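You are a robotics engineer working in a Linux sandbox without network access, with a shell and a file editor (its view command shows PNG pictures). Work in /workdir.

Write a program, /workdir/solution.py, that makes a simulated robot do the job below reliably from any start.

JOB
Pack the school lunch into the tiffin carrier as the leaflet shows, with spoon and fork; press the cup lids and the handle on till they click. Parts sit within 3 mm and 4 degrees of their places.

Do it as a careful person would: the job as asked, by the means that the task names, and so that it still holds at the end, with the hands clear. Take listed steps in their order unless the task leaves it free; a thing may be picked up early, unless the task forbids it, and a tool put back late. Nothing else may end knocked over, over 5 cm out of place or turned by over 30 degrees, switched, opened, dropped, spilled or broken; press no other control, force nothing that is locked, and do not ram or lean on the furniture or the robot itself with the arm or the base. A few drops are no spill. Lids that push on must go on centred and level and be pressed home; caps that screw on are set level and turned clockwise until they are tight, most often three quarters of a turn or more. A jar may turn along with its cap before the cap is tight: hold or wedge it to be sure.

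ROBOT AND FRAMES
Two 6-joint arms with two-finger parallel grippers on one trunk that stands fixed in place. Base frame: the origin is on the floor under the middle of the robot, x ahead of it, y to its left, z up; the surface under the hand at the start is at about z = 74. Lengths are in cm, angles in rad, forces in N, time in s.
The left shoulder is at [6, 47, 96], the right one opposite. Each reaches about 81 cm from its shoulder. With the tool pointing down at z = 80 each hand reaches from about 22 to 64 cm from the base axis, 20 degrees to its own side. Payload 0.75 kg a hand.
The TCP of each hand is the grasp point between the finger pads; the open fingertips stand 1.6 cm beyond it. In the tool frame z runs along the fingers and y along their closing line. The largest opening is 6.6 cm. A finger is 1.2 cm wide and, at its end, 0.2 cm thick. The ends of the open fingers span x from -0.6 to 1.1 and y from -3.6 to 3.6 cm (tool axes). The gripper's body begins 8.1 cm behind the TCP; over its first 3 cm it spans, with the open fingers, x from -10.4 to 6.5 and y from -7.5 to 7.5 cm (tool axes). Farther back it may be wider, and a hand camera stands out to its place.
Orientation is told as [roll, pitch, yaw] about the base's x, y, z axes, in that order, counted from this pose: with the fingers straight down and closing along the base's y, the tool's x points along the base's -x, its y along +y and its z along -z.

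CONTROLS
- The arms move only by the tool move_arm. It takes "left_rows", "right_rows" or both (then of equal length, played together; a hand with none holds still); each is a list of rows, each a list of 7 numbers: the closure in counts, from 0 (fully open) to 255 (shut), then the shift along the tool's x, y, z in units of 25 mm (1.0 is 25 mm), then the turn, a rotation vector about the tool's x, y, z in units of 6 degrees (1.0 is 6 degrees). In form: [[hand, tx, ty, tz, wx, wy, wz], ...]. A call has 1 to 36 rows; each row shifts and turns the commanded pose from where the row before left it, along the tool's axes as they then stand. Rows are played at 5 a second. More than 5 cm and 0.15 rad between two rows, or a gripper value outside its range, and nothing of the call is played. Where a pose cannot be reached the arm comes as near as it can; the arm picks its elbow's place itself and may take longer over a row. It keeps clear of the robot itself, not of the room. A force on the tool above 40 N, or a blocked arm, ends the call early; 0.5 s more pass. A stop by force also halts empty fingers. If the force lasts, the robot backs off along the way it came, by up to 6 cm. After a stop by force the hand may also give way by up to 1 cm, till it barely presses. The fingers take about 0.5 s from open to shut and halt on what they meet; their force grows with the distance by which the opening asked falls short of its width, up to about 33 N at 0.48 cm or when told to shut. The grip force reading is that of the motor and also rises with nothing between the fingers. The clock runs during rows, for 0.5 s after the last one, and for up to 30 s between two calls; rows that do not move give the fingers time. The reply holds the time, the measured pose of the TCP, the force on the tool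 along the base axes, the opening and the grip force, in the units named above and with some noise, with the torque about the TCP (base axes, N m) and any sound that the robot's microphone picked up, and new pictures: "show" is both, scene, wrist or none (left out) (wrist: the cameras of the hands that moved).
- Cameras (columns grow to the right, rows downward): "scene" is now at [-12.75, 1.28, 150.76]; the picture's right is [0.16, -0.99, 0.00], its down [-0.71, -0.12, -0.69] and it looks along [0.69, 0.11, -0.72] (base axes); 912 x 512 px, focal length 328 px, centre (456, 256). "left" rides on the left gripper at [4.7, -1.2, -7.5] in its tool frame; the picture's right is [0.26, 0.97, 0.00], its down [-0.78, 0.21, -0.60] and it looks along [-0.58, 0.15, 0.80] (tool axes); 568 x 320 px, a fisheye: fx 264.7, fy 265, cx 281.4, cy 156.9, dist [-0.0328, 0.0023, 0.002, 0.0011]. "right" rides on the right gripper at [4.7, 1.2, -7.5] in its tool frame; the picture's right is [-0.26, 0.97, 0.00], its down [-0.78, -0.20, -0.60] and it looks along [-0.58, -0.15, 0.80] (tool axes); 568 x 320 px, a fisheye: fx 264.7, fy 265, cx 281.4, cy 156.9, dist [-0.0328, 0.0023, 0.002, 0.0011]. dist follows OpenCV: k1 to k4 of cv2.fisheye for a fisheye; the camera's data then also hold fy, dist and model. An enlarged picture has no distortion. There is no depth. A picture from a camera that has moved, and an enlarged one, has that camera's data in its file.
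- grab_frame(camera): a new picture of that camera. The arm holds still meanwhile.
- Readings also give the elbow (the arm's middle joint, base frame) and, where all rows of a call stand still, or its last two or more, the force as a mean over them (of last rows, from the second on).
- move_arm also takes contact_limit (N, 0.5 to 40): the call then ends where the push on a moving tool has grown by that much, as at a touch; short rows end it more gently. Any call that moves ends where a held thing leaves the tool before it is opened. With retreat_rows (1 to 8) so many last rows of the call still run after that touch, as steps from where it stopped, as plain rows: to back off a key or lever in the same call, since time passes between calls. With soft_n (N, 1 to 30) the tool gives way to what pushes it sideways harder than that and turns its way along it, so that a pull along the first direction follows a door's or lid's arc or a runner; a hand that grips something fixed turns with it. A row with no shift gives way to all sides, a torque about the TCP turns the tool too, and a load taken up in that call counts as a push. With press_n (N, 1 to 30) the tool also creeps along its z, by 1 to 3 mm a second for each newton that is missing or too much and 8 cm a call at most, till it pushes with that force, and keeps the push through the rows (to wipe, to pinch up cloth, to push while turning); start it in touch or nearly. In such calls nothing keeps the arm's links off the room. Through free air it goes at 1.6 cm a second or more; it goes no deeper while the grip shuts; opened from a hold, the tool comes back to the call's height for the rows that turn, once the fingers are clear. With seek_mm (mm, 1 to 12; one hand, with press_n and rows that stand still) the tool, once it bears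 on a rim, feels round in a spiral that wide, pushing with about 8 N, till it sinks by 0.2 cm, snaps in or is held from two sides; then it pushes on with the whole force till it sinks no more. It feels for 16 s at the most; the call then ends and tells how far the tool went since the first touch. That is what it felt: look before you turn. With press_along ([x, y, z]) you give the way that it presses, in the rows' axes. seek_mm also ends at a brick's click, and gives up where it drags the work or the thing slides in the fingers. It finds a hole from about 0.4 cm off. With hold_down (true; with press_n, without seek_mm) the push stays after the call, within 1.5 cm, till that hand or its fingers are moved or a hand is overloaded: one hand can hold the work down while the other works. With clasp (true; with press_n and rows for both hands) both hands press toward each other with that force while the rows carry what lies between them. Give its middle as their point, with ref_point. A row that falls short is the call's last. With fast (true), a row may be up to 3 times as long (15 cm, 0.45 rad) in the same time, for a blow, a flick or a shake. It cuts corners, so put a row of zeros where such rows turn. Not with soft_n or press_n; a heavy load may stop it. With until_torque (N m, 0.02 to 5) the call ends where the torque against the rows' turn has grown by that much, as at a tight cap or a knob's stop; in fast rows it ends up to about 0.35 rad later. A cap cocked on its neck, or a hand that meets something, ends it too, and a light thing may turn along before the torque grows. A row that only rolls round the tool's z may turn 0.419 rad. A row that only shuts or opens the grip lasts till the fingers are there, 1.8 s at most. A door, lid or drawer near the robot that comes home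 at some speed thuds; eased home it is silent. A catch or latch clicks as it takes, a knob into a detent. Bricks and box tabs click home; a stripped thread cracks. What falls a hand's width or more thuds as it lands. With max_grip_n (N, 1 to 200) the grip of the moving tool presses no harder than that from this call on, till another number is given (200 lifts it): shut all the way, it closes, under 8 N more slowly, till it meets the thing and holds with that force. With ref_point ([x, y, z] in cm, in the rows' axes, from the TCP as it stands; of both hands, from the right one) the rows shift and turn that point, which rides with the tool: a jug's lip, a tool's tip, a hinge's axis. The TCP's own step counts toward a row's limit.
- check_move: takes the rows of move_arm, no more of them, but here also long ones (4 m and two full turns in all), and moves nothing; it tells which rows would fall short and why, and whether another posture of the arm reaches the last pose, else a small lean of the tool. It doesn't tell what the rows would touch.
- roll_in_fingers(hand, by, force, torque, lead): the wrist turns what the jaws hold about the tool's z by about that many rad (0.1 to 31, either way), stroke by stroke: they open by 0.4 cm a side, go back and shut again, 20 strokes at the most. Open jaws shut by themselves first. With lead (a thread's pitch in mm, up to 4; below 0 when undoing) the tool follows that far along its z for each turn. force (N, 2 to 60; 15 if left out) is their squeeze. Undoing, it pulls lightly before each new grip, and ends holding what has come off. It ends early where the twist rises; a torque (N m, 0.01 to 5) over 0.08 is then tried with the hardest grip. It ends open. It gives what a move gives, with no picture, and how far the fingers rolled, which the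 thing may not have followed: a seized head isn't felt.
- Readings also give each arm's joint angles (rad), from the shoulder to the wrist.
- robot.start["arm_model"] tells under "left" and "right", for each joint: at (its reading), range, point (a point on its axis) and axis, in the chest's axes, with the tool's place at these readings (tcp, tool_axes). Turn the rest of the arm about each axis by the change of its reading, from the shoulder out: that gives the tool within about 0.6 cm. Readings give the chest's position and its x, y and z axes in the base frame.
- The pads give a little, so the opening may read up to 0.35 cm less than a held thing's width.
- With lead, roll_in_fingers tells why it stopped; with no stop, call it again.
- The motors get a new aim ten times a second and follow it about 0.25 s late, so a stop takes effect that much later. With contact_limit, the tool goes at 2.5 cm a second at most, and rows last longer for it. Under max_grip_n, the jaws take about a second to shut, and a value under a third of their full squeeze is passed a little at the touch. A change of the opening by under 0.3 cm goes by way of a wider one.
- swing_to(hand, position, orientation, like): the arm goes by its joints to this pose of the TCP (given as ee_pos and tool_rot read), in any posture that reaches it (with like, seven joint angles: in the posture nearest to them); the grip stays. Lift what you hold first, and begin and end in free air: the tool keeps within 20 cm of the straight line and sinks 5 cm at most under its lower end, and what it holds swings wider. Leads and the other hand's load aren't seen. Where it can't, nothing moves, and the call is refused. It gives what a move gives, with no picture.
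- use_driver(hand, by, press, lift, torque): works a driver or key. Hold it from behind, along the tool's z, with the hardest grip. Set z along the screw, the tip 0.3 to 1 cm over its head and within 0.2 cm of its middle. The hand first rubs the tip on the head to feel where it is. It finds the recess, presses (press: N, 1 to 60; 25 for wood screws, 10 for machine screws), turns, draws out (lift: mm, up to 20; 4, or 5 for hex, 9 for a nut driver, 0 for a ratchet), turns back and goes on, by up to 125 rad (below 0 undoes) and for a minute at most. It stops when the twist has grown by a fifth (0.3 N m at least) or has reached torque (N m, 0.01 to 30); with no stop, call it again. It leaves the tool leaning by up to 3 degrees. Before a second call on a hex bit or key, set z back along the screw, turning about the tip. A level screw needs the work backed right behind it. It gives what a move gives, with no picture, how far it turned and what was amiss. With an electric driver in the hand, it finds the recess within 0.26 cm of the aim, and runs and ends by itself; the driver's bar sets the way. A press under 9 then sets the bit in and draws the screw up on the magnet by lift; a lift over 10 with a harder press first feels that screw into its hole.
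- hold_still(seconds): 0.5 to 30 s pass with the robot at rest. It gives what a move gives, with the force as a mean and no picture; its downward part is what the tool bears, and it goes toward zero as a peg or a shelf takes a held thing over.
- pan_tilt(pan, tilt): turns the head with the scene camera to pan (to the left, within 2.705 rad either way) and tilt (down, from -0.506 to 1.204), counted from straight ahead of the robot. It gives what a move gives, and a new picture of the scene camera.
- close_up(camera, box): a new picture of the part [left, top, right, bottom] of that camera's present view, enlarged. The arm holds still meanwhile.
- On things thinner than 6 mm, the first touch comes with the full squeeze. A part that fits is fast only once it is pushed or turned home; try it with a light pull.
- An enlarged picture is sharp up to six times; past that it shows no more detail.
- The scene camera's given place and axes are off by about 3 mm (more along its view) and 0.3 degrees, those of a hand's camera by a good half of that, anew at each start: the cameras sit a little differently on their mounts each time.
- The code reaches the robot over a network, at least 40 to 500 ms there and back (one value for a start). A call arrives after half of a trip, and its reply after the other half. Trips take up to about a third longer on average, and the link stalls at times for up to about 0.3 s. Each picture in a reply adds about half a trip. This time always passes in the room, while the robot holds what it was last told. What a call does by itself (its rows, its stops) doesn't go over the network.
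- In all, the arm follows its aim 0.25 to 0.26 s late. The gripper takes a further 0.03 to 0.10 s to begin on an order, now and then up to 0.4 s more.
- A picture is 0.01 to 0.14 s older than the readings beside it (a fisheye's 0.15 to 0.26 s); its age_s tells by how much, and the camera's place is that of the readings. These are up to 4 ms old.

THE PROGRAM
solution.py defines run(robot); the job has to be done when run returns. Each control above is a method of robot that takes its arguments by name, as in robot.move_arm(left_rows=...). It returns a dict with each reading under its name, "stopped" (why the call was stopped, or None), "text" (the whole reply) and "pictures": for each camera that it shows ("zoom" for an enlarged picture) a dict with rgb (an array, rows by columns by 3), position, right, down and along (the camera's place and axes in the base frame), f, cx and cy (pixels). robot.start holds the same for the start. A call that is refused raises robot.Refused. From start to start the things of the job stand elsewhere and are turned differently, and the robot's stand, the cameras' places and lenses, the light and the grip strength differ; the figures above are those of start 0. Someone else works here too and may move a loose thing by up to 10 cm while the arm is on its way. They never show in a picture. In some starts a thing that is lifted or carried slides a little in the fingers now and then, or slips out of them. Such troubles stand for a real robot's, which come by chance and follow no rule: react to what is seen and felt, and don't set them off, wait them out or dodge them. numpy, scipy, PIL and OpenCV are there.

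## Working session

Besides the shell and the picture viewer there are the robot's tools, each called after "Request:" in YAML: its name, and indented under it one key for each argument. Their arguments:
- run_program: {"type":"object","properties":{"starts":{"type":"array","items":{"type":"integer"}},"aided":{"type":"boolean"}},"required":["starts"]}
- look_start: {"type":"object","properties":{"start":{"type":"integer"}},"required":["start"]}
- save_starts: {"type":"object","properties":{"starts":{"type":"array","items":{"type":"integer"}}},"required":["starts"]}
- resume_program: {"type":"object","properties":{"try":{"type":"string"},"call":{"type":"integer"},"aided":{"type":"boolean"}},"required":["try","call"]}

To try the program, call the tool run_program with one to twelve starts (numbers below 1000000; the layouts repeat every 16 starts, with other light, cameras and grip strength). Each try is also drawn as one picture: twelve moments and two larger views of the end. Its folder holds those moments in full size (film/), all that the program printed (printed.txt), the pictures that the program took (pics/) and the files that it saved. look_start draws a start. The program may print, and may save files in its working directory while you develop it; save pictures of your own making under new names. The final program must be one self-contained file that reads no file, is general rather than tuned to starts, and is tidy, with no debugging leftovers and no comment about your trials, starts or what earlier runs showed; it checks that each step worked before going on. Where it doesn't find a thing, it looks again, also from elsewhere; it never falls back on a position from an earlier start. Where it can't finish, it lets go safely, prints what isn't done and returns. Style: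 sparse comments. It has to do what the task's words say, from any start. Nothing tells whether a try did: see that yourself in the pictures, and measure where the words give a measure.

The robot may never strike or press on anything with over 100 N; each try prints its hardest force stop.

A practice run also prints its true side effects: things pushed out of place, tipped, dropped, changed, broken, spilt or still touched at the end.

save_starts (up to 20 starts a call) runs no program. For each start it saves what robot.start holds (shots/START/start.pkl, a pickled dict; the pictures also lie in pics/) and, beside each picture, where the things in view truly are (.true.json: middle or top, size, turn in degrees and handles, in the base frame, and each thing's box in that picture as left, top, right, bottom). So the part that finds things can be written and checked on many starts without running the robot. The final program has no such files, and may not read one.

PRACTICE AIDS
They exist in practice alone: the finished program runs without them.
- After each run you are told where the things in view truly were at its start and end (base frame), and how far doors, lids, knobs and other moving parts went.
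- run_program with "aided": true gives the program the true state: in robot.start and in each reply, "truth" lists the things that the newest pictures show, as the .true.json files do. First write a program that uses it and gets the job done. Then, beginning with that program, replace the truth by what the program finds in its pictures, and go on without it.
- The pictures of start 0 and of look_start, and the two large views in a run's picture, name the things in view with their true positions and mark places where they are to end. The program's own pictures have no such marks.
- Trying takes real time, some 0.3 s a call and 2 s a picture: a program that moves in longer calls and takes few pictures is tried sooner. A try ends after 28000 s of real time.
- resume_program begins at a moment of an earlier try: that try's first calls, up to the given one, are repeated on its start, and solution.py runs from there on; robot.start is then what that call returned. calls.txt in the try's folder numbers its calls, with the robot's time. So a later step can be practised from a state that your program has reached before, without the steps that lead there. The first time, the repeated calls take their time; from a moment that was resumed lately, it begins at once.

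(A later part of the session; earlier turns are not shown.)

Request:
run_program:
  starts: [2]
  aided: true

```text
start 2: the program ran to its end; ended at 8 s after 12 calls; force stops 0; side effects: none; picture: runs/002_start2/film.png
truly, at the start (base frame, cm): tiffin carrier frame middle [52.9, 22.5, 83.8], turned -90.0 degrees; noodle tin middle [55.1, 38.8, 76.8], turned 94.0 degrees; plain tin middle [57.8, 54.4, 76.8], turned 83.0 degrees; divided tin middle [56.4, 5.9, 76.8], turned 104.0 degrees; tiffin carrier lid middle [59.3, -10.5, 75.4], turned 102.0 degrees; boiled egg half middle [34.5, 38.4, 75.3], turned -90.0 degrees; boiled egg half middle [35.9, 48.8, 75.3], turned -148.0 degrees; sweet rice fritter middle [31.1, 25.8, 75.4], turned -62.0 degrees; sweet rice fritter middle [29.2, 42.3, 75.6], turned 97.0 degrees; sweet rice fritter middle [32.7, 60.1, 75.4], turned -64.0 degrees; sweet rice fritter middle [63.2, 20.8, 75.4], turned -119.0 degrees; stew cup middle [42.6, 10.3, 75.5], turned 68.0 degrees; sauce cup middle [43.8, -0.3, 75.5], turned 78.0 degrees; tiffin spoon middle [35.0, -11.8, 81.1], turned -88.0 degrees; tiffin fork middle [41.4, -11.6, 81.1], turned -88.0 degrees; carrier handle middle [41.7, 22.0, 76.4], turned -100.0 degrees
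truly, at the end (base frame, cm): tiffin carrier frame middle [52.9, 22.5, 83.8], turned -90.0 degrees; noodle tin middle [55.1, 38.8, 76.8], turned 94.0 degrees; plain tin middle [57.8, 54.4, 76.8], turned 83.0 degrees; divided tin middle [56.4, 5.9, 76.8], turned 104.0 degrees; tiffin carrier lid middle [59.3, -10.5, 75.4], turned 102.0 degrees; boiled egg half middle [34.5, 38.4, 75.3], turned -90.0 degrees; boiled egg half middle [35.9, 48.8, 75.3], turned -148.0 degrees; sweet rice fritter middle [31.1, 25.8, 75.4], turned -62.0 degrees; sweet rice fritter middle [29.2, 42.3, 75.6], turned 97.0 degrees; sweet rice fritter middle [32.7, 60.1, 75.4], turned -64.0 degrees; sweet rice fritter middle [63.2, 20.8, 75.4], turned -119.0 degrees; stew cup middle [42.6, 10.3, 75.5], turned 68.0 degrees; sauce cup middle [43.8, -0.3, 75.5], turned 78.0 degrees; tiffin spoon middle [35.0, -11.8, 81.1], turned -88.0 degrees; tiffin fork middle [41.4, -11.6, 81.1], turned -88.0 degrees; carrier handle middle [41.7, 22.0, 76.4], turned -100.0 degrees
er handle', 'centre': [41.7, 22.0, 76.4], 'size': [13.8, 2.6, 4.8], 'yaw': -100.0, 'tilt': 0, 'foot_top_z': [74.0, 78.8]}]
t: 2.3
left_ee_pos: [30.45, 28.69, 111.52]
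left_tool_rot: [0.007, 0.015, 0.0]
left_force: [0.6, -0.3, 1.4]
left_ft_torque: [0.05, 0.07, 0.05]
left_finger_gap: 6.59
left_finger_force: 0.1
left_joint angles: [0.641, -0.154, 0.0, 1.559, 0.003, 1.754, 0.641]
left_elbow: [6.98, 46.24, 126.72]
right_ee_pos: [34.98, -34.78, 104.32]
right_tool_rot: [-0.007, 0.023, 0.002]
right_force: [6.1, 3.5, 2.8]
right_ft_torque: [-0.01, 0.08, -0.07]
right_finger_gap: 6.61
right_finger_force: 0.1
right_joint angles: [0.398, -0.129, 0.0, 1.775, 0.002, 1.522, 0.394]
right_elbow: [8.23, -46.41, 126.76]
chest position: [-0.03, 0.01, 96.0]
chest axes: [[1.0, 0.0, 0.0], [0.0, 1.0, 0.0], [0.0, 0.0, 1.0]]
head pan, tilt: [0.201, 0.796]
t: 4.2
left_ee_pos: [30.18, 54.94, 109.57]
left_tool_rot: [-0.011, 0.021, 0.0]
left_force: [6.5, 1.8, 3.4]
left_ft_torque: [-0.09, 0.06, 0.08]
left_finger_gap: 6.59
left_finger_force: 0.1
left_joint angles: [-0.319, -0.325, 0.0, 1.787, 0.003, 1.702, -0.321]
left_elbow: [2.53, 45.6, 126.31]
right_ee_pos: [34.95, -34.8, 104.29]
right_tool_rot: [-0.007, 0.023, 0.002]
right_force: [6.0, 3.0, 1.7]
right_ft_torque: [-0.01, 0.1, -0.08]
right_finger_gap: 6.61
right_finger_force: 0.0
right_joint angles: [0.398, -0.131, 0.0, 1.777, 0.002, 1.52, 0.394]
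right_elbow: [8.23, -46.41, 126.76]
chest position: [-0.03, 0.01, 96.0]
chest axes: [[1.0, 0.0, 0.0], [0.0, 1.0, 0.0], [0.0, 0.0, 1.0]]
head pan, tilt: [0.201, 0.796]
3.97 times; it has an f, cx and cy of its own (512, 912, 3) 1580.1 356.9 428.5 [ 0.7414  0.1897 -0.6437]
9.12 times; it has an f, cx and cy of its own (512, 912, 3) 3634.3 547.2 867.0 [ 0.7414  0.1897 -0.6437]
9.12 times; it has an f, cx and cy of its own (512, 912, 3) 3634.3 -127.7 775.8 [ 0.7414  0.1897 -0.6437]
9.12 times; it has an f, cx and cy of its own (512, 912, 3) 3634.3 565.4 484.0 [ 0.7414  0.1897 -0.6437]
9.12 times; it has an f, cx and cy of its own (512, 912, 3) 3634.3 -73.0 383.7 [ 0.7414  0.1897 -0.6437]
6.00 times; it has an f, cx and cy of its own (512, 912, 3) 2391.0 534.0 31.0 [ 0.7414  0.1897 -0.6437]
6.00 times; it has an f, cx and cy of its own (512, 912, 3) 2391.0 42.0 -407.0 [ 0.7414  0.1897 -0.6437]
6.00 times; it has an f, cx and cy of its own (512, 912, 3) 2391.0 702.0 -269.0 [ 0.7414  0.1897 -0.6437]
6.00 times; it has an f, cx and cy of its own (512, 912, 3) 2391.0 1176.0 31.0 [ 0.7414  0.1897 -0.6437]
```

```bash
cd /workdir && ls -R runs/002_start2 | head -60; head -c 1500 runs/002_start2/printed.txt; cat runs/002_start2/calls.txt
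```

```text
runs/002_start2:
calls.txt
film
film.png
pics
printed.txt
solution.py

runs/002_start2/film:
00_0s.png
01_0s.png
02_0s.png
03_5s.png
04_5s.png
05_5s.png
06_5s.png
07_5s.png
08_5s.png
09_8s.png
10_8s.png
11_8s.png

runs/002_start2/pics:
000_left.json
000_left.png
000_right.json
000_right.png
000_scene.json
000_scene.png
003_scene.json
003_scene.png
004_zoom.json
004_zoom.png
005_zoom.json
005_zoom.png
006_zoom.json
006_zoom.png
007_zoom.json
007_zoom.png
008_zoom.json
008_zoom.png
009_zoom.json
009_zoom.png
010_zoom.json
010_zoom.png
011_zoom.json
011_zoom.png
012_zoom.json
012_zoom.png
['Refused', '__class__', '__delattr__', '__dict__', '__dir__', '__doc__', '__eq__', '__firstlineno__', '__format__', '__ge__', '__getattr__', '__getattribute__', '__getstate__', '__gt__', '__hash__', '__init__', '__init_subclass__', '__le__', '__lt__', '__module__', '__ne__', '__new__', '__reduce__', '__reduce_ex__', '__repr__', '__setattr__', '__sizeof__', '__static_attributes__', '__str__', '__subclasshook__', '__weakref__', '_answer', '_n', 'start']
[{'name': 'tiffin carrier frame', 'centre': [52.9, 22.5, 83.8], 'size': [16.3, 11.7, 19.7], 'yaw': -90.0, 'tilt': 0, 'foot_top_z': [74.0, 93.7]}, {'name': 'noodle tin', 'centre': [55.1, 38.8, 76.8], 'size': [11.7, 11.7, 5.6], 'yaw': 94.0, 'tilt': 0, 'foot_top_z': [74.0, 79.6]}, {'name': 'plain tin', 'centre': [57.8, 54.4, 76.8], 'size': [11.7, 11.7, 5.6], 'yaw': 83.0, 'tilt': 0, 'foot_top_z': [74.0, 79.6]}, {'name': 'divided tin', 'centre': [56.4, 5.9, 76.8], 'size': [11.7, 11.7, 5.6], 'yaw': 104.0, 'tilt': 0, 'foot_top_z': [74.0, 79.6]}, {'name': 'tiffin carrier lid', 'centre': [59.3, -10.5, 75.4], 'size': [11.7, 11.7, 2.8], 'yaw': 102.0, 'tilt': 0, 'foot_top_z': [74.0, 76.8]}, {'name': 'boiled egg half', 'centre': [34.5, 38.4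, 75.3], 'size': [5.1, 4.1, 1.9], 'yaw': -90.0, 'tilt': 0, 'foot_top_z': [74.4, 76.3]}, {'name': 'boiled egg half', 'centre': [35.9, 48.8, 75.3], 'size': [5.1, 4.1, 1.9], 'yaw': -148.0, 'tilt': 0, 'foot_top_z': [74.4, 76.3]}, {'name': 'sweet rice fritter', 'centre': [31.1, 25.8, 75.4], 'size': [3.5, 3.5, 1 2.3 s swing_to
2 4.2 s swing_to
3 5.4 s pan_tilt
4 5.7 s close_up
5 6.0 s close_up
6 6.2 s close_up
7 6.5 s close_up
8 6.8 s close_up
9 7.0 s close_up
10 7.3 s close_up
11 7.6 s close_up
12 7.8 s close_up
```

View /workdir/runs/002_start2/pics/004_zoom.png

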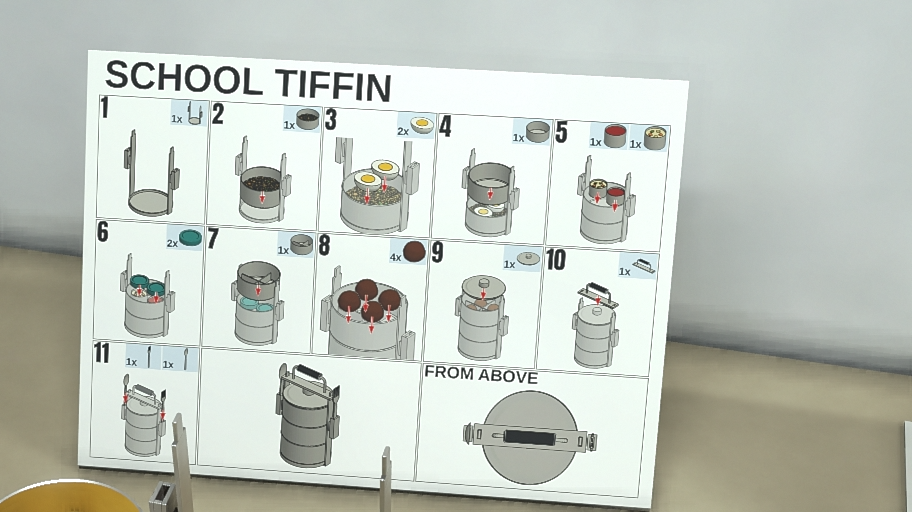

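```bash
cd /workdir && cat > mont.py <<'EOF'
import sys
from PIL import Image, ImageDraw
def mont(files,out,cols=2,scale=1.0):
    ims=[Image.open(f).convert('RGB') for f in files]
    ims=[i.resize((int(i.width*scale),int(i.height*scale)),Image.LANCZOS) for i in ims]
    w=max(i.width for i in ims);h=max(i.height for i in ims)
    rows=(len(ims)+cols-1)//cols
    M=Image.new('RGB',(w*cols,h*rows))
    for k,i in enumerate(ims):
        M.paste(i,((k%cols)*w,(k//cols)*h))
        ImageDraw.Draw(M).text(((k%cols)*w+3,(k//cols)*h+3),files[k].split('/')[-1],fill=(255,0,255))
    M.save(out)
if __name__=='__main__':
    mont(sys.argv[4:],sys.argv[1],int(sys.argv[2]),float(sys.argv[3]))
EOF
python3 mont.py pics/a.png 2 1 runs/002_start2/pics/00[5-8]_zoom.png; python3 mont.py pics/b.png 2 1 runs/002_start2/pics/009_zoom.png runs/002_start2/pics/01[0-2]_zoom.png
```

```text
(no output)
```

View /workdir/pics/a.png

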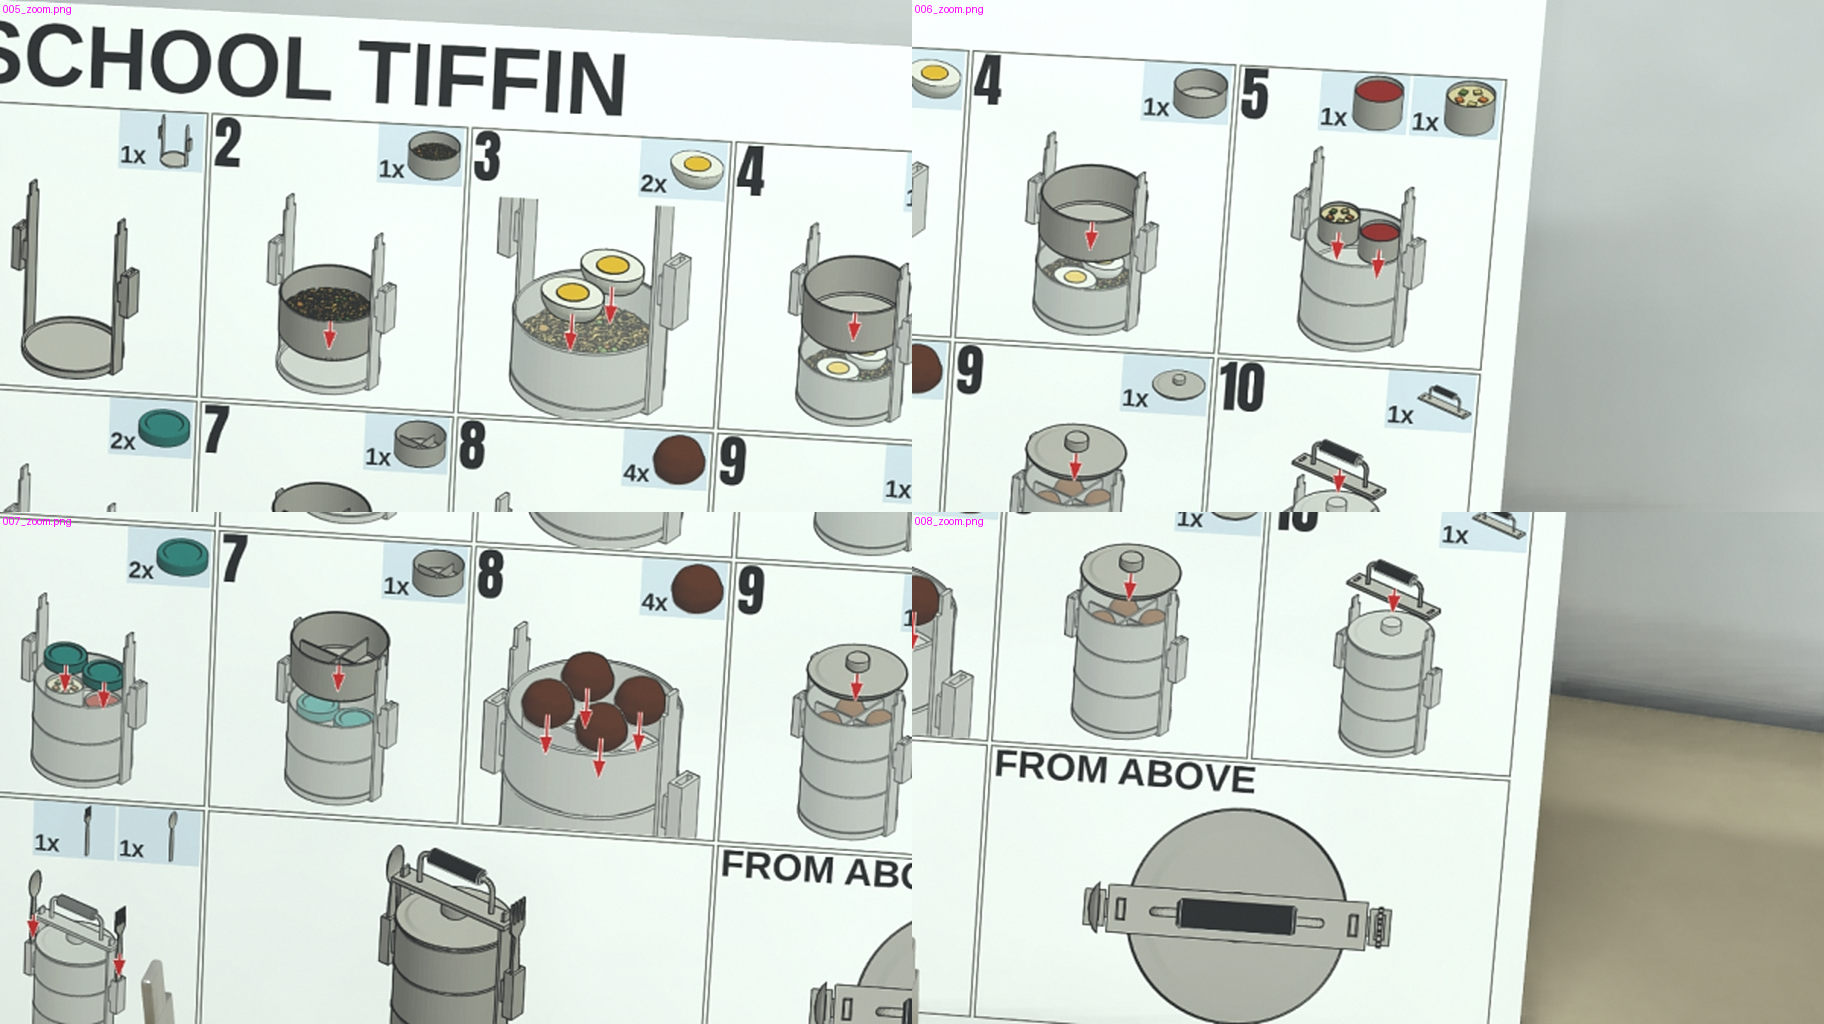

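View /workdir/pics/b.png

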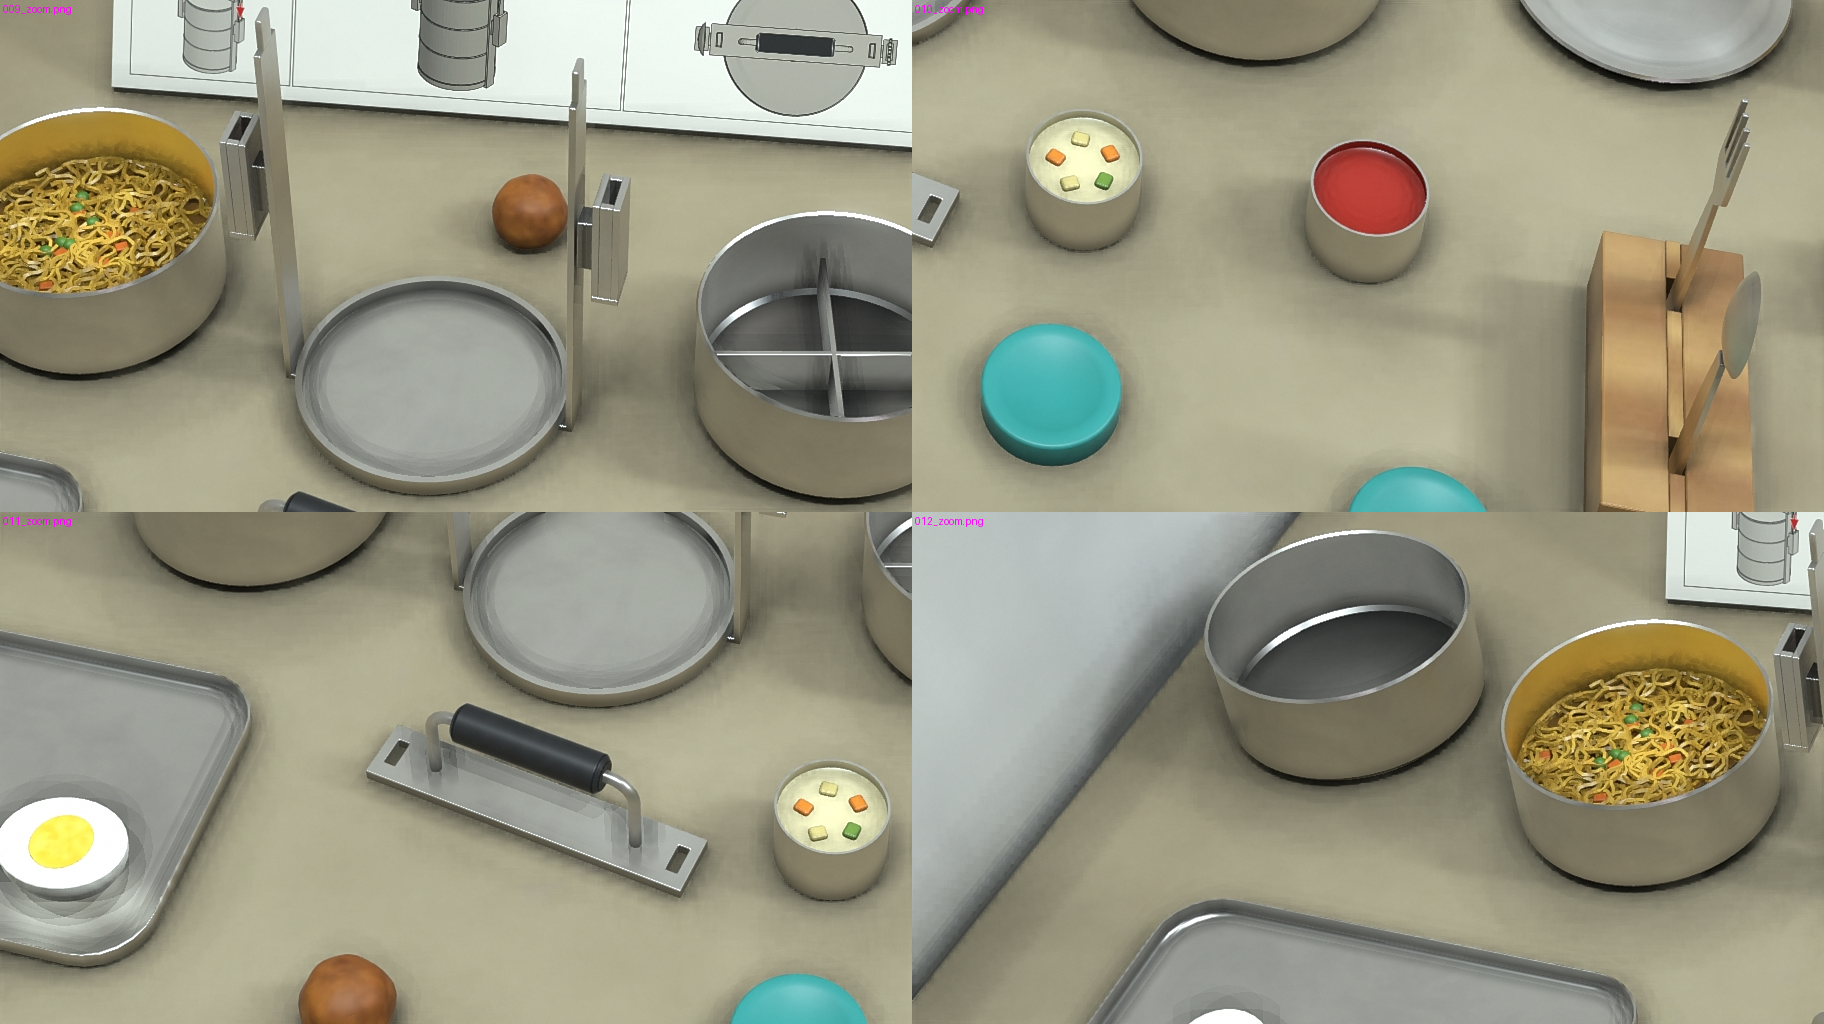

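View /workdir/runs/002_start2/film.png

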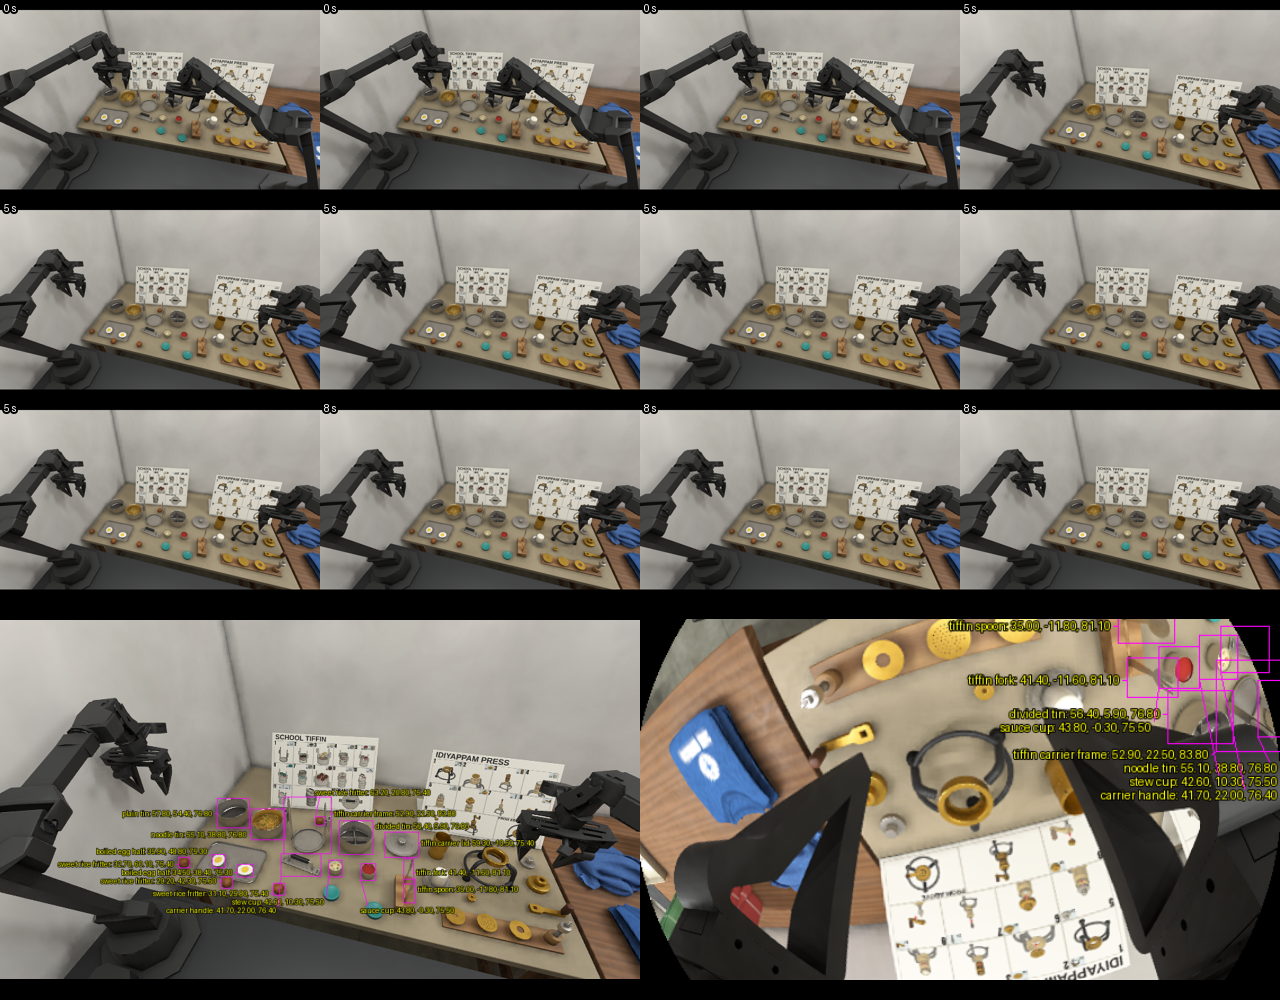

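```bash
cd /workdir && cat > solution.py <<'EOF'
import numpy as np, pickle
def run(robot):
    r = robot.swing_to(hand='right', position=[30,-35,105], orientation=[0,0,0])
    r = robot.swing_to(hand='left', position=[25,58,112], orientation=[0,0,0])
    r = robot.pan_tilt(pan=0.30, tilt=0.80)
    p = r['pictures']['scene']
    def px(P):
        d = np.array(P)-p['position']
        return p['cx']+p['f']*(d@p['right'])/(d@p['along']), p['cy']+p['f']*(d@p['down'])/(d@p['along'])
    def zoom(P,w,h=None):
        u,v = px(P); h = h or w*512/912
        z = robot.close_up(camera='scene', box=[int(u-w/2),int(v-h/2),int(u+w/2),int(v+h/2)])
    k=p['f']/398
    zoom([78,20,88],230*k)
    zoom([45,22,76],480*k)
    zoom([53,22,82],170*k)
EOF
```

```text
(no output)
```

Request:
run_program:
  starts: [0,1,3,4,5,6,7,8]

```text
start 0: the program ran to its end; ended at 6 s after 6 calls; force stops 0; side effects: none; picture: runs/003_start0/film.png
truly, at the start (base frame, cm): tiffin carrier frame middle [52.9, 22.5, 83.8], turned -90.0 degrees; noodle tin middle [58.3, 38.6, 76.8], turned 89.0 degrees; plain tin middle [59.6, 55.2, 76.8], turned 147.0 degrees; divided tin middle [57.4, 5.4, 76.8], turned 107.0 degrees; tiffin carrier lid middle [52.3, -9.4, 75.4], turned 86.0 degrees; boiled egg half middle [42.3, 47.2, 75.3], turned -154.0 degrees; boiled egg half middle [42.4, 39.2, 75.3], turned 56.0 degrees; sweet rice fritter middle [40.0, 62.6, 75.4], turned 105.0 degrees; sweet rice fritter middle [41.2, 20.4, 75.4], turned 0.0 degrees; sweet rice fritter middle [46.5, 58.2, 75.4], turned -89.0 degrees; sweet rice fritter middle [30.4, 59.8, 75.4], turned -15.0 degrees; stew cup middle [42.8, 11.4, 75.5], turned 167.0 degrees; sauce cup middle [45.2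, 4.6, 75.5], turned 92.0 degrees; tiffin spoon middle [31.1, -9.3, 81.1], turned -105.0 degrees; tiffin fork middle [37.3, -11.0, 81.1], turned -105.0 degrees; carrier handle middle [33.8, 23.4, 76.4], turned -90.0 degrees
truly, at the end (base frame, cm): tiffin carrier frame middle [52.9, 22.5, 83.8], turned -90.0 degrees; noodle tin middle [58.3, 38.6, 76.8], turned 89.0 degrees; plain tin middle [59.6, 55.2, 76.8], turned 147.0 degrees; divided tin middle [57.4, 5.4, 76.8], turned 107.0 degrees; tiffin carrier lid middle [52.3, -9.4, 75.4], turned 86.0 degrees; boiled egg half middle [42.3, 47.2, 75.3], turned -154.0 degrees; boiled egg half middle [42.4, 39.2, 75.3], turned 56.0 degrees; sweet rice fritter middle [40.0, 62.6, 75.4], turned 105.0 degrees; sweet rice fritter middle [41.2, 20.4, 75.4], turned 0.0 degrees; sweet rice fritter middle [46.5, 58.2, 75.4], turned -89.0 degrees; sweet rice fritter middle [30.4, 59.8, 75.4], turned -15.0 degrees; stew cup middle [42.8, 11.4, 75.5], turned 167.0 degrees; sauce cup middle [45.2, 4.6, 75.5], turned 92.0 degrees; tiffin spoon middle [31.1, -9.3, 81.1], turned -105.0 degrees; tiffin fork middle [37.3, -11.0, 81.1], turned -105.0 degrees; carrier handle middle [33.8, 23.4, 76.4], turned -90.0 degrees

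start 1: the program ran to its end; ended at 5 s after 6 calls; force stops 0; side effects: none; picture: runs/003_start1/film.png
truly, at the start (base frame, cm): tiffin carrier frame middle [52.9, 22.5, 83.8], turned -90.0 degrees; noodle tin middle [57.8, 38.8, 76.8], turned 85.0 degrees; plain tin middle [58.9, 55.3, 76.8], turned 63.0 degrees; divided tin middle [57.9, 5.5, 76.8], turned 110.0 degrees; tiffin carrier lid middle [58.0, -11.4, 75.4], turned 94.0 degrees; boiled egg half middle [32.4, 29.3, 75.0], turned -40.0 degrees; boiled egg half middle [41.7, 30.6, 75.0], turned 130.0 degrees; sweet rice fritter middle [35.6, 60.1, 75.4], turned -78.0 degrees; sweet rice fritter middle [29.1, 46.6, 75.4], turned 128.0 degrees; sweet rice fritter middle [45.5, 59.2, 75.4], turned -29.0 degrees; sweet rice fritter middle [42.7, 23.8, 75.4], turned -112.0 degrees; stew cup middle [37.7, 4.9, 75.5], turned 55.0 degrees; sauce cup middle [40.6, 16.8, 75.5], turned 106.0 degrees; tiffin spoon middle [31.7, -7.3, 81.1], turned -99.0 degrees; tiffin fork middle [38.0, -8.4, 81.1], turned -99.0 degrees; carrier handle middle [62.5, 22.2, 76.4], turned 81.0 degrees
truly, at the end (base frame, cm): tiffin carrier frame middle [52.9, 22.5, 83.8], turned -90.0 degrees; noodle tin middle [57.8, 38.8, 76.8], turned 85.0 degrees; plain tin middle [58.9, 55.3, 76.8], turned 63.0 degrees; divided tin middle [57.9, 5.5, 76.8], turned 110.0 degrees; tiffin carrier lid middle [58.0, -11.4, 75.4], turned 94.0 degrees; boiled egg half middle [32.4, 29.3, 75.0], turned -40.0 degrees; boiled egg half middle [41.7, 30.6, 75.0], turned 130.0 degrees; sweet rice fritter middle [35.6, 60.1, 75.4], turned -78.0 degrees; sweet rice fritter middle [29.1, 46.6, 75.4], turned 128.0 degrees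; sweet rice fritter middle [45.5, 59.2, 75.4], turned -29.0 degrees; sweet rice fritter middle [42.7, 23.8, 75.4], turned -112.0 degrees; stew cup middle [37.7, 4.9, 75.5], turned 55.0 degrees; sauce cup middle [40.6, 16.8, 75.5], turned 106.0 degrees; tiffin spoon middle [31.7, -7.3, 81.1], turned -99.0 degrees; tiffin fork middle [38.0, -8.4, 81.1], turned -99.0 degrees; carrier handle middle [62.5, 22.2, 76.4], turned 81.0 degrees

start 3: the program ran to its end; ended at 6 s after 6 calls; force stops 0; side effects: none; picture: runs/003_start3/film.png
truly, at the start (base frame, cm): tiffin carrier frame middle [52.9, 22.5, 83.8], turned -90.0 degrees; noodle tin middle [59.5, 38.7, 76.8], turned 89.0 degrees; plain tin middle [56.0, 53.4, 76.8], turned 98.0 degrees; divided tin middle [59.1, 5.7, 76.8], turned 106.0 degrees; tiffin carrier lid middle [59.4, -11.0, 75.4], turned 88.0 degrees; boiled egg half middle [30.5, 30.1, 75.0], turned -145.0 degrees; boiled egg half middle [47.3, 34.8, 75.0], turned -93.0 degrees; sweet rice fritter middle [28.8, 44.6, 75.4], turned 18.0 degrees; sweet rice fritter middle [32.6, 38.1, 75.9], turned 105.0 degrees; sweet rice fritter middle [37.8, 48.5, 75.8], turned -54.0 degrees; sweet rice fritter middle [32.5, 60.0, 75.4], turned -30.0 degrees; stew cup middle [32.7, 2.2, 75.5], turned -165.0 degrees; sauce cup middle [44.4, 5.8, 75.5], turned 37.0 degrees; tiffin spoon middle [34.7, -8.1, 81.1], turned -89.0 degrees; tiffin fork middle [41.1, -8.0, 81.1], turned -89.0 degrees; carrier handle middle [40.6, 23.1, 76.4], turned 85.0 degrees
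truly, at the end (base frame, cm): tiffin carrier frame middle [52.9, 22.5, 83.8], turned -90.0 degrees; noodle tin middle [59.5, 38.7, 76.8], turned 89.0 degrees; plain tin middle [56.0, 53.4, 76.8], turned 98.0 degrees; divided tin middle [59.1, 5.7, 76.8], turned 106.0 degrees; tiffin carrier lid middle [59.4, -11.0, 75.4], turned 88.0 degrees; boiled egg half middle [30.5, 30.1, 75.0], turned -145.0 degrees; boiled egg half middle [47.3, 34.8, 75.0], turned -93.0 degrees; sweet rice fritter middle [28.8, 44.6, 75.4], turned 18.0 degrees; sweet rice fritter middle [32.6, 38.1, 75.9], turned 105.0 degrees; sweet rice fritter middle [37.8, 48.5, 75.8], turned -54.0 degrees; sweet rice fritter middle [32.5, 60.0, 75.4], turned -30.0 degrees; stew cup middle [32.7, 2.2, 75.5], turned -165.0 degrees; sauce cup middle [44.4, 5.8, 75.5], turned 37.0 degrees; tiffin spoon middle [34.7, -8.1, 81.1], turned -89.0 degrees; tiffin fork middle [41.1, -8.0, 81.1], turned -89.0 degrees; carrier handle middle [40.6, 23.1, 76.4], turned 85.0 degrees

start 4: the program ran to its end; ended at 6 s after 6 calls; force stops 0; side effects: none; picture: runs/003_start4/film.png
truly, at the start (base frame, cm): tiffin carrier frame middle [52.9, 22.5, 83.8], turned -90.0 degrees; noodle tin middle [59.8, 40.2, 76.8], turned 87.0 degrees; plain tin middle [53.7, 55.7, 76.8], turned 93.0 degrees; divided tin middle [61.1, 5.1, 76.8], turned 102.0 degrees; tiffin carrier lid middle [50.0, -10.0, 75.4], turned 91.0 degrees; boiled egg half middle [48.9, 38.9, 75.0], turned 88.0 degrees; boiled egg half middle [29.5, 26.8, 75.0], turned -84.0 degrees; sweet rice fritter middle [34.5, 53.3, 75.8], turned -73.0 degrees; sweet rice fritter middle [43.7, 28.9, 75.4], turned -165.0 degrees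; sweet rice fritter middle [40.6, 57.3, 75.6], turned -60.0 degrees; sweet rice fritter middle [29.1, 35.5, 75.4], turned -84.0 degrees; stew cup middle [39.2, 12.3, 75.5], turned -173.0 degrees; sauce cup middle [32.7, 3.8, 75.5], turned -47.0 degrees; tiffin spoon middle [33.5, -7.8, 81.1], turned -72.0 degrees; tiffin fork middle [39.6, -5.8, 81.1], turned -72.0 degrees; carrier handle middle [36.6, 25.3, 76.4], turned 73.0 degrees
truly, at the end (base frame, cm): tiffin carrier frame middle [52.9, 22.5, 83.8], turned -90.0 degrees; noodle tin middle [59.8, 40.2, 76.8], turned 87.0 degrees; plain tin middle [53.7, 55.7, 76.8], turned 93.0 degrees; divided tin middle [61.1, 5.1, 76.8], turned 102.0 degrees; tiffin carrier lid middle [50.0, -10.0, 75.4], turned 91.0 degrees; boiled egg half middle [48.9, 38.9, 75.0], turned 88.0 degrees; boiled egg half middle [29.5, 26.8, 75.0], turned -84.0 degrees; sweet rice fritter middle [34.5, 53.3, 75.8], turned -73.0 degrees; sweet rice fritter middle [43.7, 28.9, 75.4], turned -165.0 degrees; sweet rice fritter middle [40.6, 57.3, 75.6], turned -60.0 degrees; sweet rice fritter middle [29.1, 35.5, 75.4], turned -84.0 degrees; stew cup middle [39.2, 12.3, 75.5], turned -173.0 degrees; sauce cup middle [32.7, 3.8, 75.5], turned -47.0 degrees; tiffin spoon middle [33.5, -7.8, 81.1], turned -72.0 degrees; tiffin fork middle [39.6, -5.8, 81.1], turned -72.0 degrees; carrier handle middle [36.6, 25.3, 76.4], turned 73.0 degrees

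start 5: the program ran to its end; ended at 6 s after 6 calls; force stops 0; side effects: none; picture: runs/003_start5/film.png
truly, at the start (base frame, cm): tiffin carrier frame middle [57.6, 27.2, 83.8], turned 175.0 degrees; noodle tin middle [57.9, 43.6, 76.8], turned -84.0 degrees; plain tin middle [60.1, 59.5, 76.8], turned 1.0 degrees; divided tin middle [55.6, 11.2, 76.8], turned 114.0 degrees; tiffin carrier lid middle [52.7, -4.5, 75.4], turned 95.0 degrees; boiled egg half middle [36.4, 58.3, 75.3], turned -5.0 degrees; boiled egg half middle [39.3, 51.2, 75.3], turned 98.0 degrees; sweet rice fritter middle [29.2, 57.5, 75.6], turned 84.0 degrees; sweet rice fritter middle [34.2, 27.4, 75.4], turned -70.0 degrees; sweet rice fritter middle [31.5, 35.3, 75.4], turned -62.0 degrees; sweet rice fritter middle [48.1, 42.5, 75.4], turned 95.0 degrees; stew cup middle [40.9, 18.9, 75.5], turned 89.0 degrees; sauce cup middle [43.6, 6.5, 75.5], turned 90.0 degrees; tiffin spoon middle [35.7, -2.4, 81.1], turned -104.0 degrees; tiffin fork middle [41.9, -4.0, 81.1], turned -104.0 degrees; carrier handle middle [43.2, 30.6, 76.4], turned -63.0 degrees
truly, at the end (base frame, cm): tiffin carrier frame middle [57.6, 27.2, 83.8], turned 175.0 degrees; noodle tin middle [57.9, 43.6, 76.8], turned -84.0 degrees; plain tin middle [60.1, 59.5, 76.8], turned 1.0 degrees; divided tin middle [55.6, 11.2, 76.8], turned 114.0 degrees; tiffin carrier lid middle [52.7, -4.5, 75.4], turned 95.0 degrees; boiled egg half middle [36.4, 58.3, 75.3], turned -5.0 degrees; boiled egg half middle [39.3, 51.2, 75.3], turned 98.0 degrees; sweet rice fritter middle [29.2, 57.5, 75.6], turned 84.0 degrees; sweet rice fritter middle [34.2, 27.4, 75.4], turned -70.0 degrees;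 sweet rice fritter middle [31.5, 35.3, 75.4], turned -62.0 degrees; sweet rice fritter middle [48.1, 42.5, 75.4], turned 95.0 degrees; stew cup middle [40.9, 18.9, 75.5], turned 89.0 degrees; sauce cup middle [43.6, 6.5, 75.5], turned 90.0 degrees; tiffin spoon middle [35.7, -2.4, 81.1], turned -104.0 degrees; tiffin fork middle [41.9, -4.0, 81.1], turned -104.0 degrees; carrier handle middle [43.2, 30.6, 76.4], turned -63.0 degrees

start 6: the program ran to its end; ended at 6 s after 6 calls; force stops 0; side effects: none; picture: runs/003_start6/film.png
truly, at the start (base frame, cm): tiffin carrier frame middle [53.6, 23.1, 83.8], turned -88.0 degrees; noodle tin middle [60.4, 39.4, 76.8], turned 90.0 degrees; plain tin middle [52.9, 53.4, 76.8], turned 91.0 degrees; divided tin middle [57.9, 5.5, 76.8], turned 110.0 degrees; tiffin carrier lid middle [52.4, -9.0, 75.4], turned 90.0 degrees; boiled egg half middle [41.1, 10.1, 75.0], turned 167.0 degrees; boiled egg half middle [37.2, 38.0, 75.3], turned -179.0 degrees; sweet rice fritter middle [32.0, 25.1, 75.4], turned -6.0 degrees; sweet rice fritter middle [38.7, 44.6, 75.8], turned 49.0 degrees; sweet rice fritter middle [32.6, 60.4, 75.4], turned -36.0 degrees; sweet rice fritter middle [39.0, 51.7, 75.8], turned -73.0 degrees; stew cup middle [45.9, 2.7, 75.5], turned 66.0 degrees; sauce cup middle [33.4, -16.2, 75.5], turned -153.0 degrees; tiffin spoon middle [34.2, -8.2, 81.1], turned -90.0 degrees; tiffin fork middle [40.6, -8.2, 81.1], turned -90.0 degrees; carrier handle middle [39.6, 23.1, 76.4], turned -84.0 degrees
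truly, at the end (base frame, cm): tiffin carrier frame middle [53.6, 23.1, 83.8], turned -88.0 degrees; noodle tin middle [60.4, 39.4, 76.8], turned 90.0 degrees; plain tin middle [52.9, 53.4, 76.8], turned 91.0 degrees; divided tin middle [57.9, 5.5, 76.8], turned 110.0 degrees; tiffin carrier lid middle [52.4, -9.0, 75.4], turned 90.0 degrees; boiled egg half middle [41.1, 10.1, 75.0], turned 167.0 degrees; boiled egg half middle [37.2, 38.0, 75.3], turned -179.0 degrees; sweet rice fritter middle [32.0, 25.1, 75.4], turned -6.0 degrees; sweet rice fritter middle [38.7, 44.6, 75.8], turned 49.0 degrees; sweet rice fritter middle [32.6, 60.4, 75.4], turned -36.0 degrees; sweet rice fritter middle [39.0, 51.7, 75.8], turned -73.0 degrees; stew cup middle [45.9, 2.7, 75.5], turned 66.0 degrees; sauce cup middle [33.4, -16.2, 75.5], turned -153.0 degrees; tiffin spoon middle [34.2, -8.2, 81.1], turned -90.0 degrees; tiffin fork middle [40.6, -8.2, 81.1], turned -90.0 degrees; carrier handle middle [39.6, 23.1, 76.4], turned -84.0 degrees

start 7: the program ran to its end; ended at 6 s after 6 calls; force stops 0; side effects: none; picture: runs/003_start7/film.png
truly, at the start (base frame, cm): tiffin carrier frame middle [54.1, 22.6, 83.8], turned -89.0 degrees; noodle tin middle [55.5, 39.5, 76.8], turned 85.0 degrees; plain tin middle [59.5, 53.3, 76.8], turned 89.0 degrees; divided tin middle [57.9, 5.5, 76.8], turned 110.0 degrees; tiffin carrier lid middle [61.2, -11.2, 75.4], turned 89.0 degrees; boiled egg half middle [34.4, 48.6, 75.3], turned -99.0 degrees; boiled egg half middle [33.1, 32.4, 75.0], turned -26.0 degrees; sweet rice fritter middle [28.7, 46.9, 75.4], turned 178.0 degrees; sweet rice fritter middle [34.8, 20.1, 75.4], turned 14.0 degrees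; sweet rice fritter middle [48.9, 58.4, 75.4], turned 64.0 degrees; sweet rice fritter middle [40.9, 45.0, 75.8], turned -60.0 degrees; stew cup middle [42.0, 8.7, 75.5], turned 61.0 degrees; sauce cup middle [34.3, -17.3, 75.5], turned -151.0 degrees; tiffin spoon middle [30.8, -9.6, 81.1], turned -89.0 degrees; tiffin fork middle [37.2, -9.5, 81.1], turned -89.0 degrees; carrier handle middle [43.9, 21.6, 76.4], turned -85.0 degrees
truly, at the end (base frame, cm): tiffin carrier frame middle [54.1, 22.6, 83.8], turned -89.0 degrees; noodle tin middle [55.5, 39.5, 76.8], turned 85.0 degrees; plain tin middle [59.5, 53.3, 76.8], turned 89.0 degrees; divided tin middle [57.9, 5.5, 76.8], turned 110.0 degrees; tiffin carrier lid middle [61.2, -11.2, 75.4], turned 89.0 degrees; boiled egg half middle [34.4, 48.6, 75.3], turned -99.0 degrees; boiled egg half middle [33.1, 32.4, 75.0], turned -26.0 degrees; sweet rice fritter middle [28.7, 46.9, 75.4], turned 178.0 degrees; sweet rice fritter middle [34.8, 20.1, 75.4], turned 14.0 degrees; sweet rice fritter middle [48.9, 58.4, 75.4], turned 64.0 degrees; sweet rice fritter middle [40.9, 45.0, 75.8], turned -60.0 degrees; stew cup middle [42.0, 8.7, 75.5], turned 61.0 degrees; sauce cup middle [34.3, -17.3, 75.5], turned -151.0 degrees; tiffin spoon middle [30.8, -9.6, 81.1], turned -89.0 degrees; tiffin fork middle [37.2, -9.5, 81.1], turned -89.0 degrees; carrier handle middle [43.9, 21.6, 76.4], turned -85.0 degrees

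start 8: the program ran to its end; ended at 6 s after 6 calls; force stops 0; side effects: none; picture: runs/003_start8/film.png
truly, at the start (base frame, cm): tiffin carrier frame middle [50.7, 22.1, 83.8], turned 6.0 degrees; noodle tin middle [57.1, 39.4, 76.8], turned 97.0 degrees; plain tin middle [56.1, 54.3, 76.8], turned 96.0 degrees; divided tin middle [61.2, 6.7, 76.8], turned 101.0 degrees; tiffin carrier lid middle [52.7, -9.2, 75.4], turned 89.0 degrees; boiled egg half middle [37.7, 27.0, 75.0], turned 108.0 degrees; boiled egg half middle [35.8, 36.7, 75.3], turned 130.0 degrees; sweet rice fritter middle [41.4, 60.2, 75.4], turned -141.0 degrees; sweet rice fritter middle [46.9, 38.8, 75.4], turned -102.0 degrees; sweet rice fritter middle [33.7, 45.7, 75.8], turned 143.0 degrees; sweet rice fritter middle [30.7, 28.9, 75.4], turned 103.0 degrees; stew cup middle [44.4, 8.5, 75.5], turned 98.0 degrees; sauce cup middle [34.5, -14.8, 75.5], turned 72.0 degrees; tiffin spoon middle [35.6, -8.0, 81.1], turned -91.0 degrees; tiffin fork middle [42.0, -8.1, 81.1], turned -91.0 degrees; carrier handle middle [33.5, 19.2, 76.4], turned -9.0 degrees
truly, at the end (base frame, cm): tiffin carrier frame middle [50.7, 22.1, 83.8], turned 6.0 degrees; noodle tin middle [57.1, 39.4, 76.8], turned 97.0 degrees; plain tin middle [56.1, 54.3, 76.8], turned 96.0 degrees; divided tin middle [61.2, 6.7, 76.8], turned 101.0 degrees; tiffin carrier lid middle [52.7, -9.2, 75.4], turned 89.0 degrees; boiled egg half middle [37.7, 27.0, 75.0], turned 108.0 degrees; boiled egg half middle [35.8, 36.7, 75.3], turned 130.0 degrees; sweet rice fritter middle [41.4, 60.2, 75.4], turned -141.0 degrees; sweet rice fritter middle [46.9, 38.8, 75.4], turned -102.0 degrees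; sweet rice fritter middle [33.7, 45.7, 75.8], turned 143.0 degrees; sweet rice fritter middle [30.7, 28.9, 75.4], turned 103.0 degrees; stew cup middle [44.4, 8.5, 75.5], turned 98.0 degrees; sauce cup middle [34.5, -14.8, 75.5], turned 72.0 degrees; tiffin spoon middle [35.6, -8.0, 81.1], turned -91.0 degrees; tiffin fork middle [42.0, -8.1, 81.1], turned -91.0 degrees; carrier handle middle [33.5, 19.2, 76.4], turned -9.0 degrees
```

```bash
cd /workdir && python3 mont.py pics/a.png 3 0.6 runs/003_start*/pics/004_zoom.png; python3 mont.py pics/b.png 2 0.9 runs/003_start[1458]/pics/005_zoom.png
```

```text
(no output)
```

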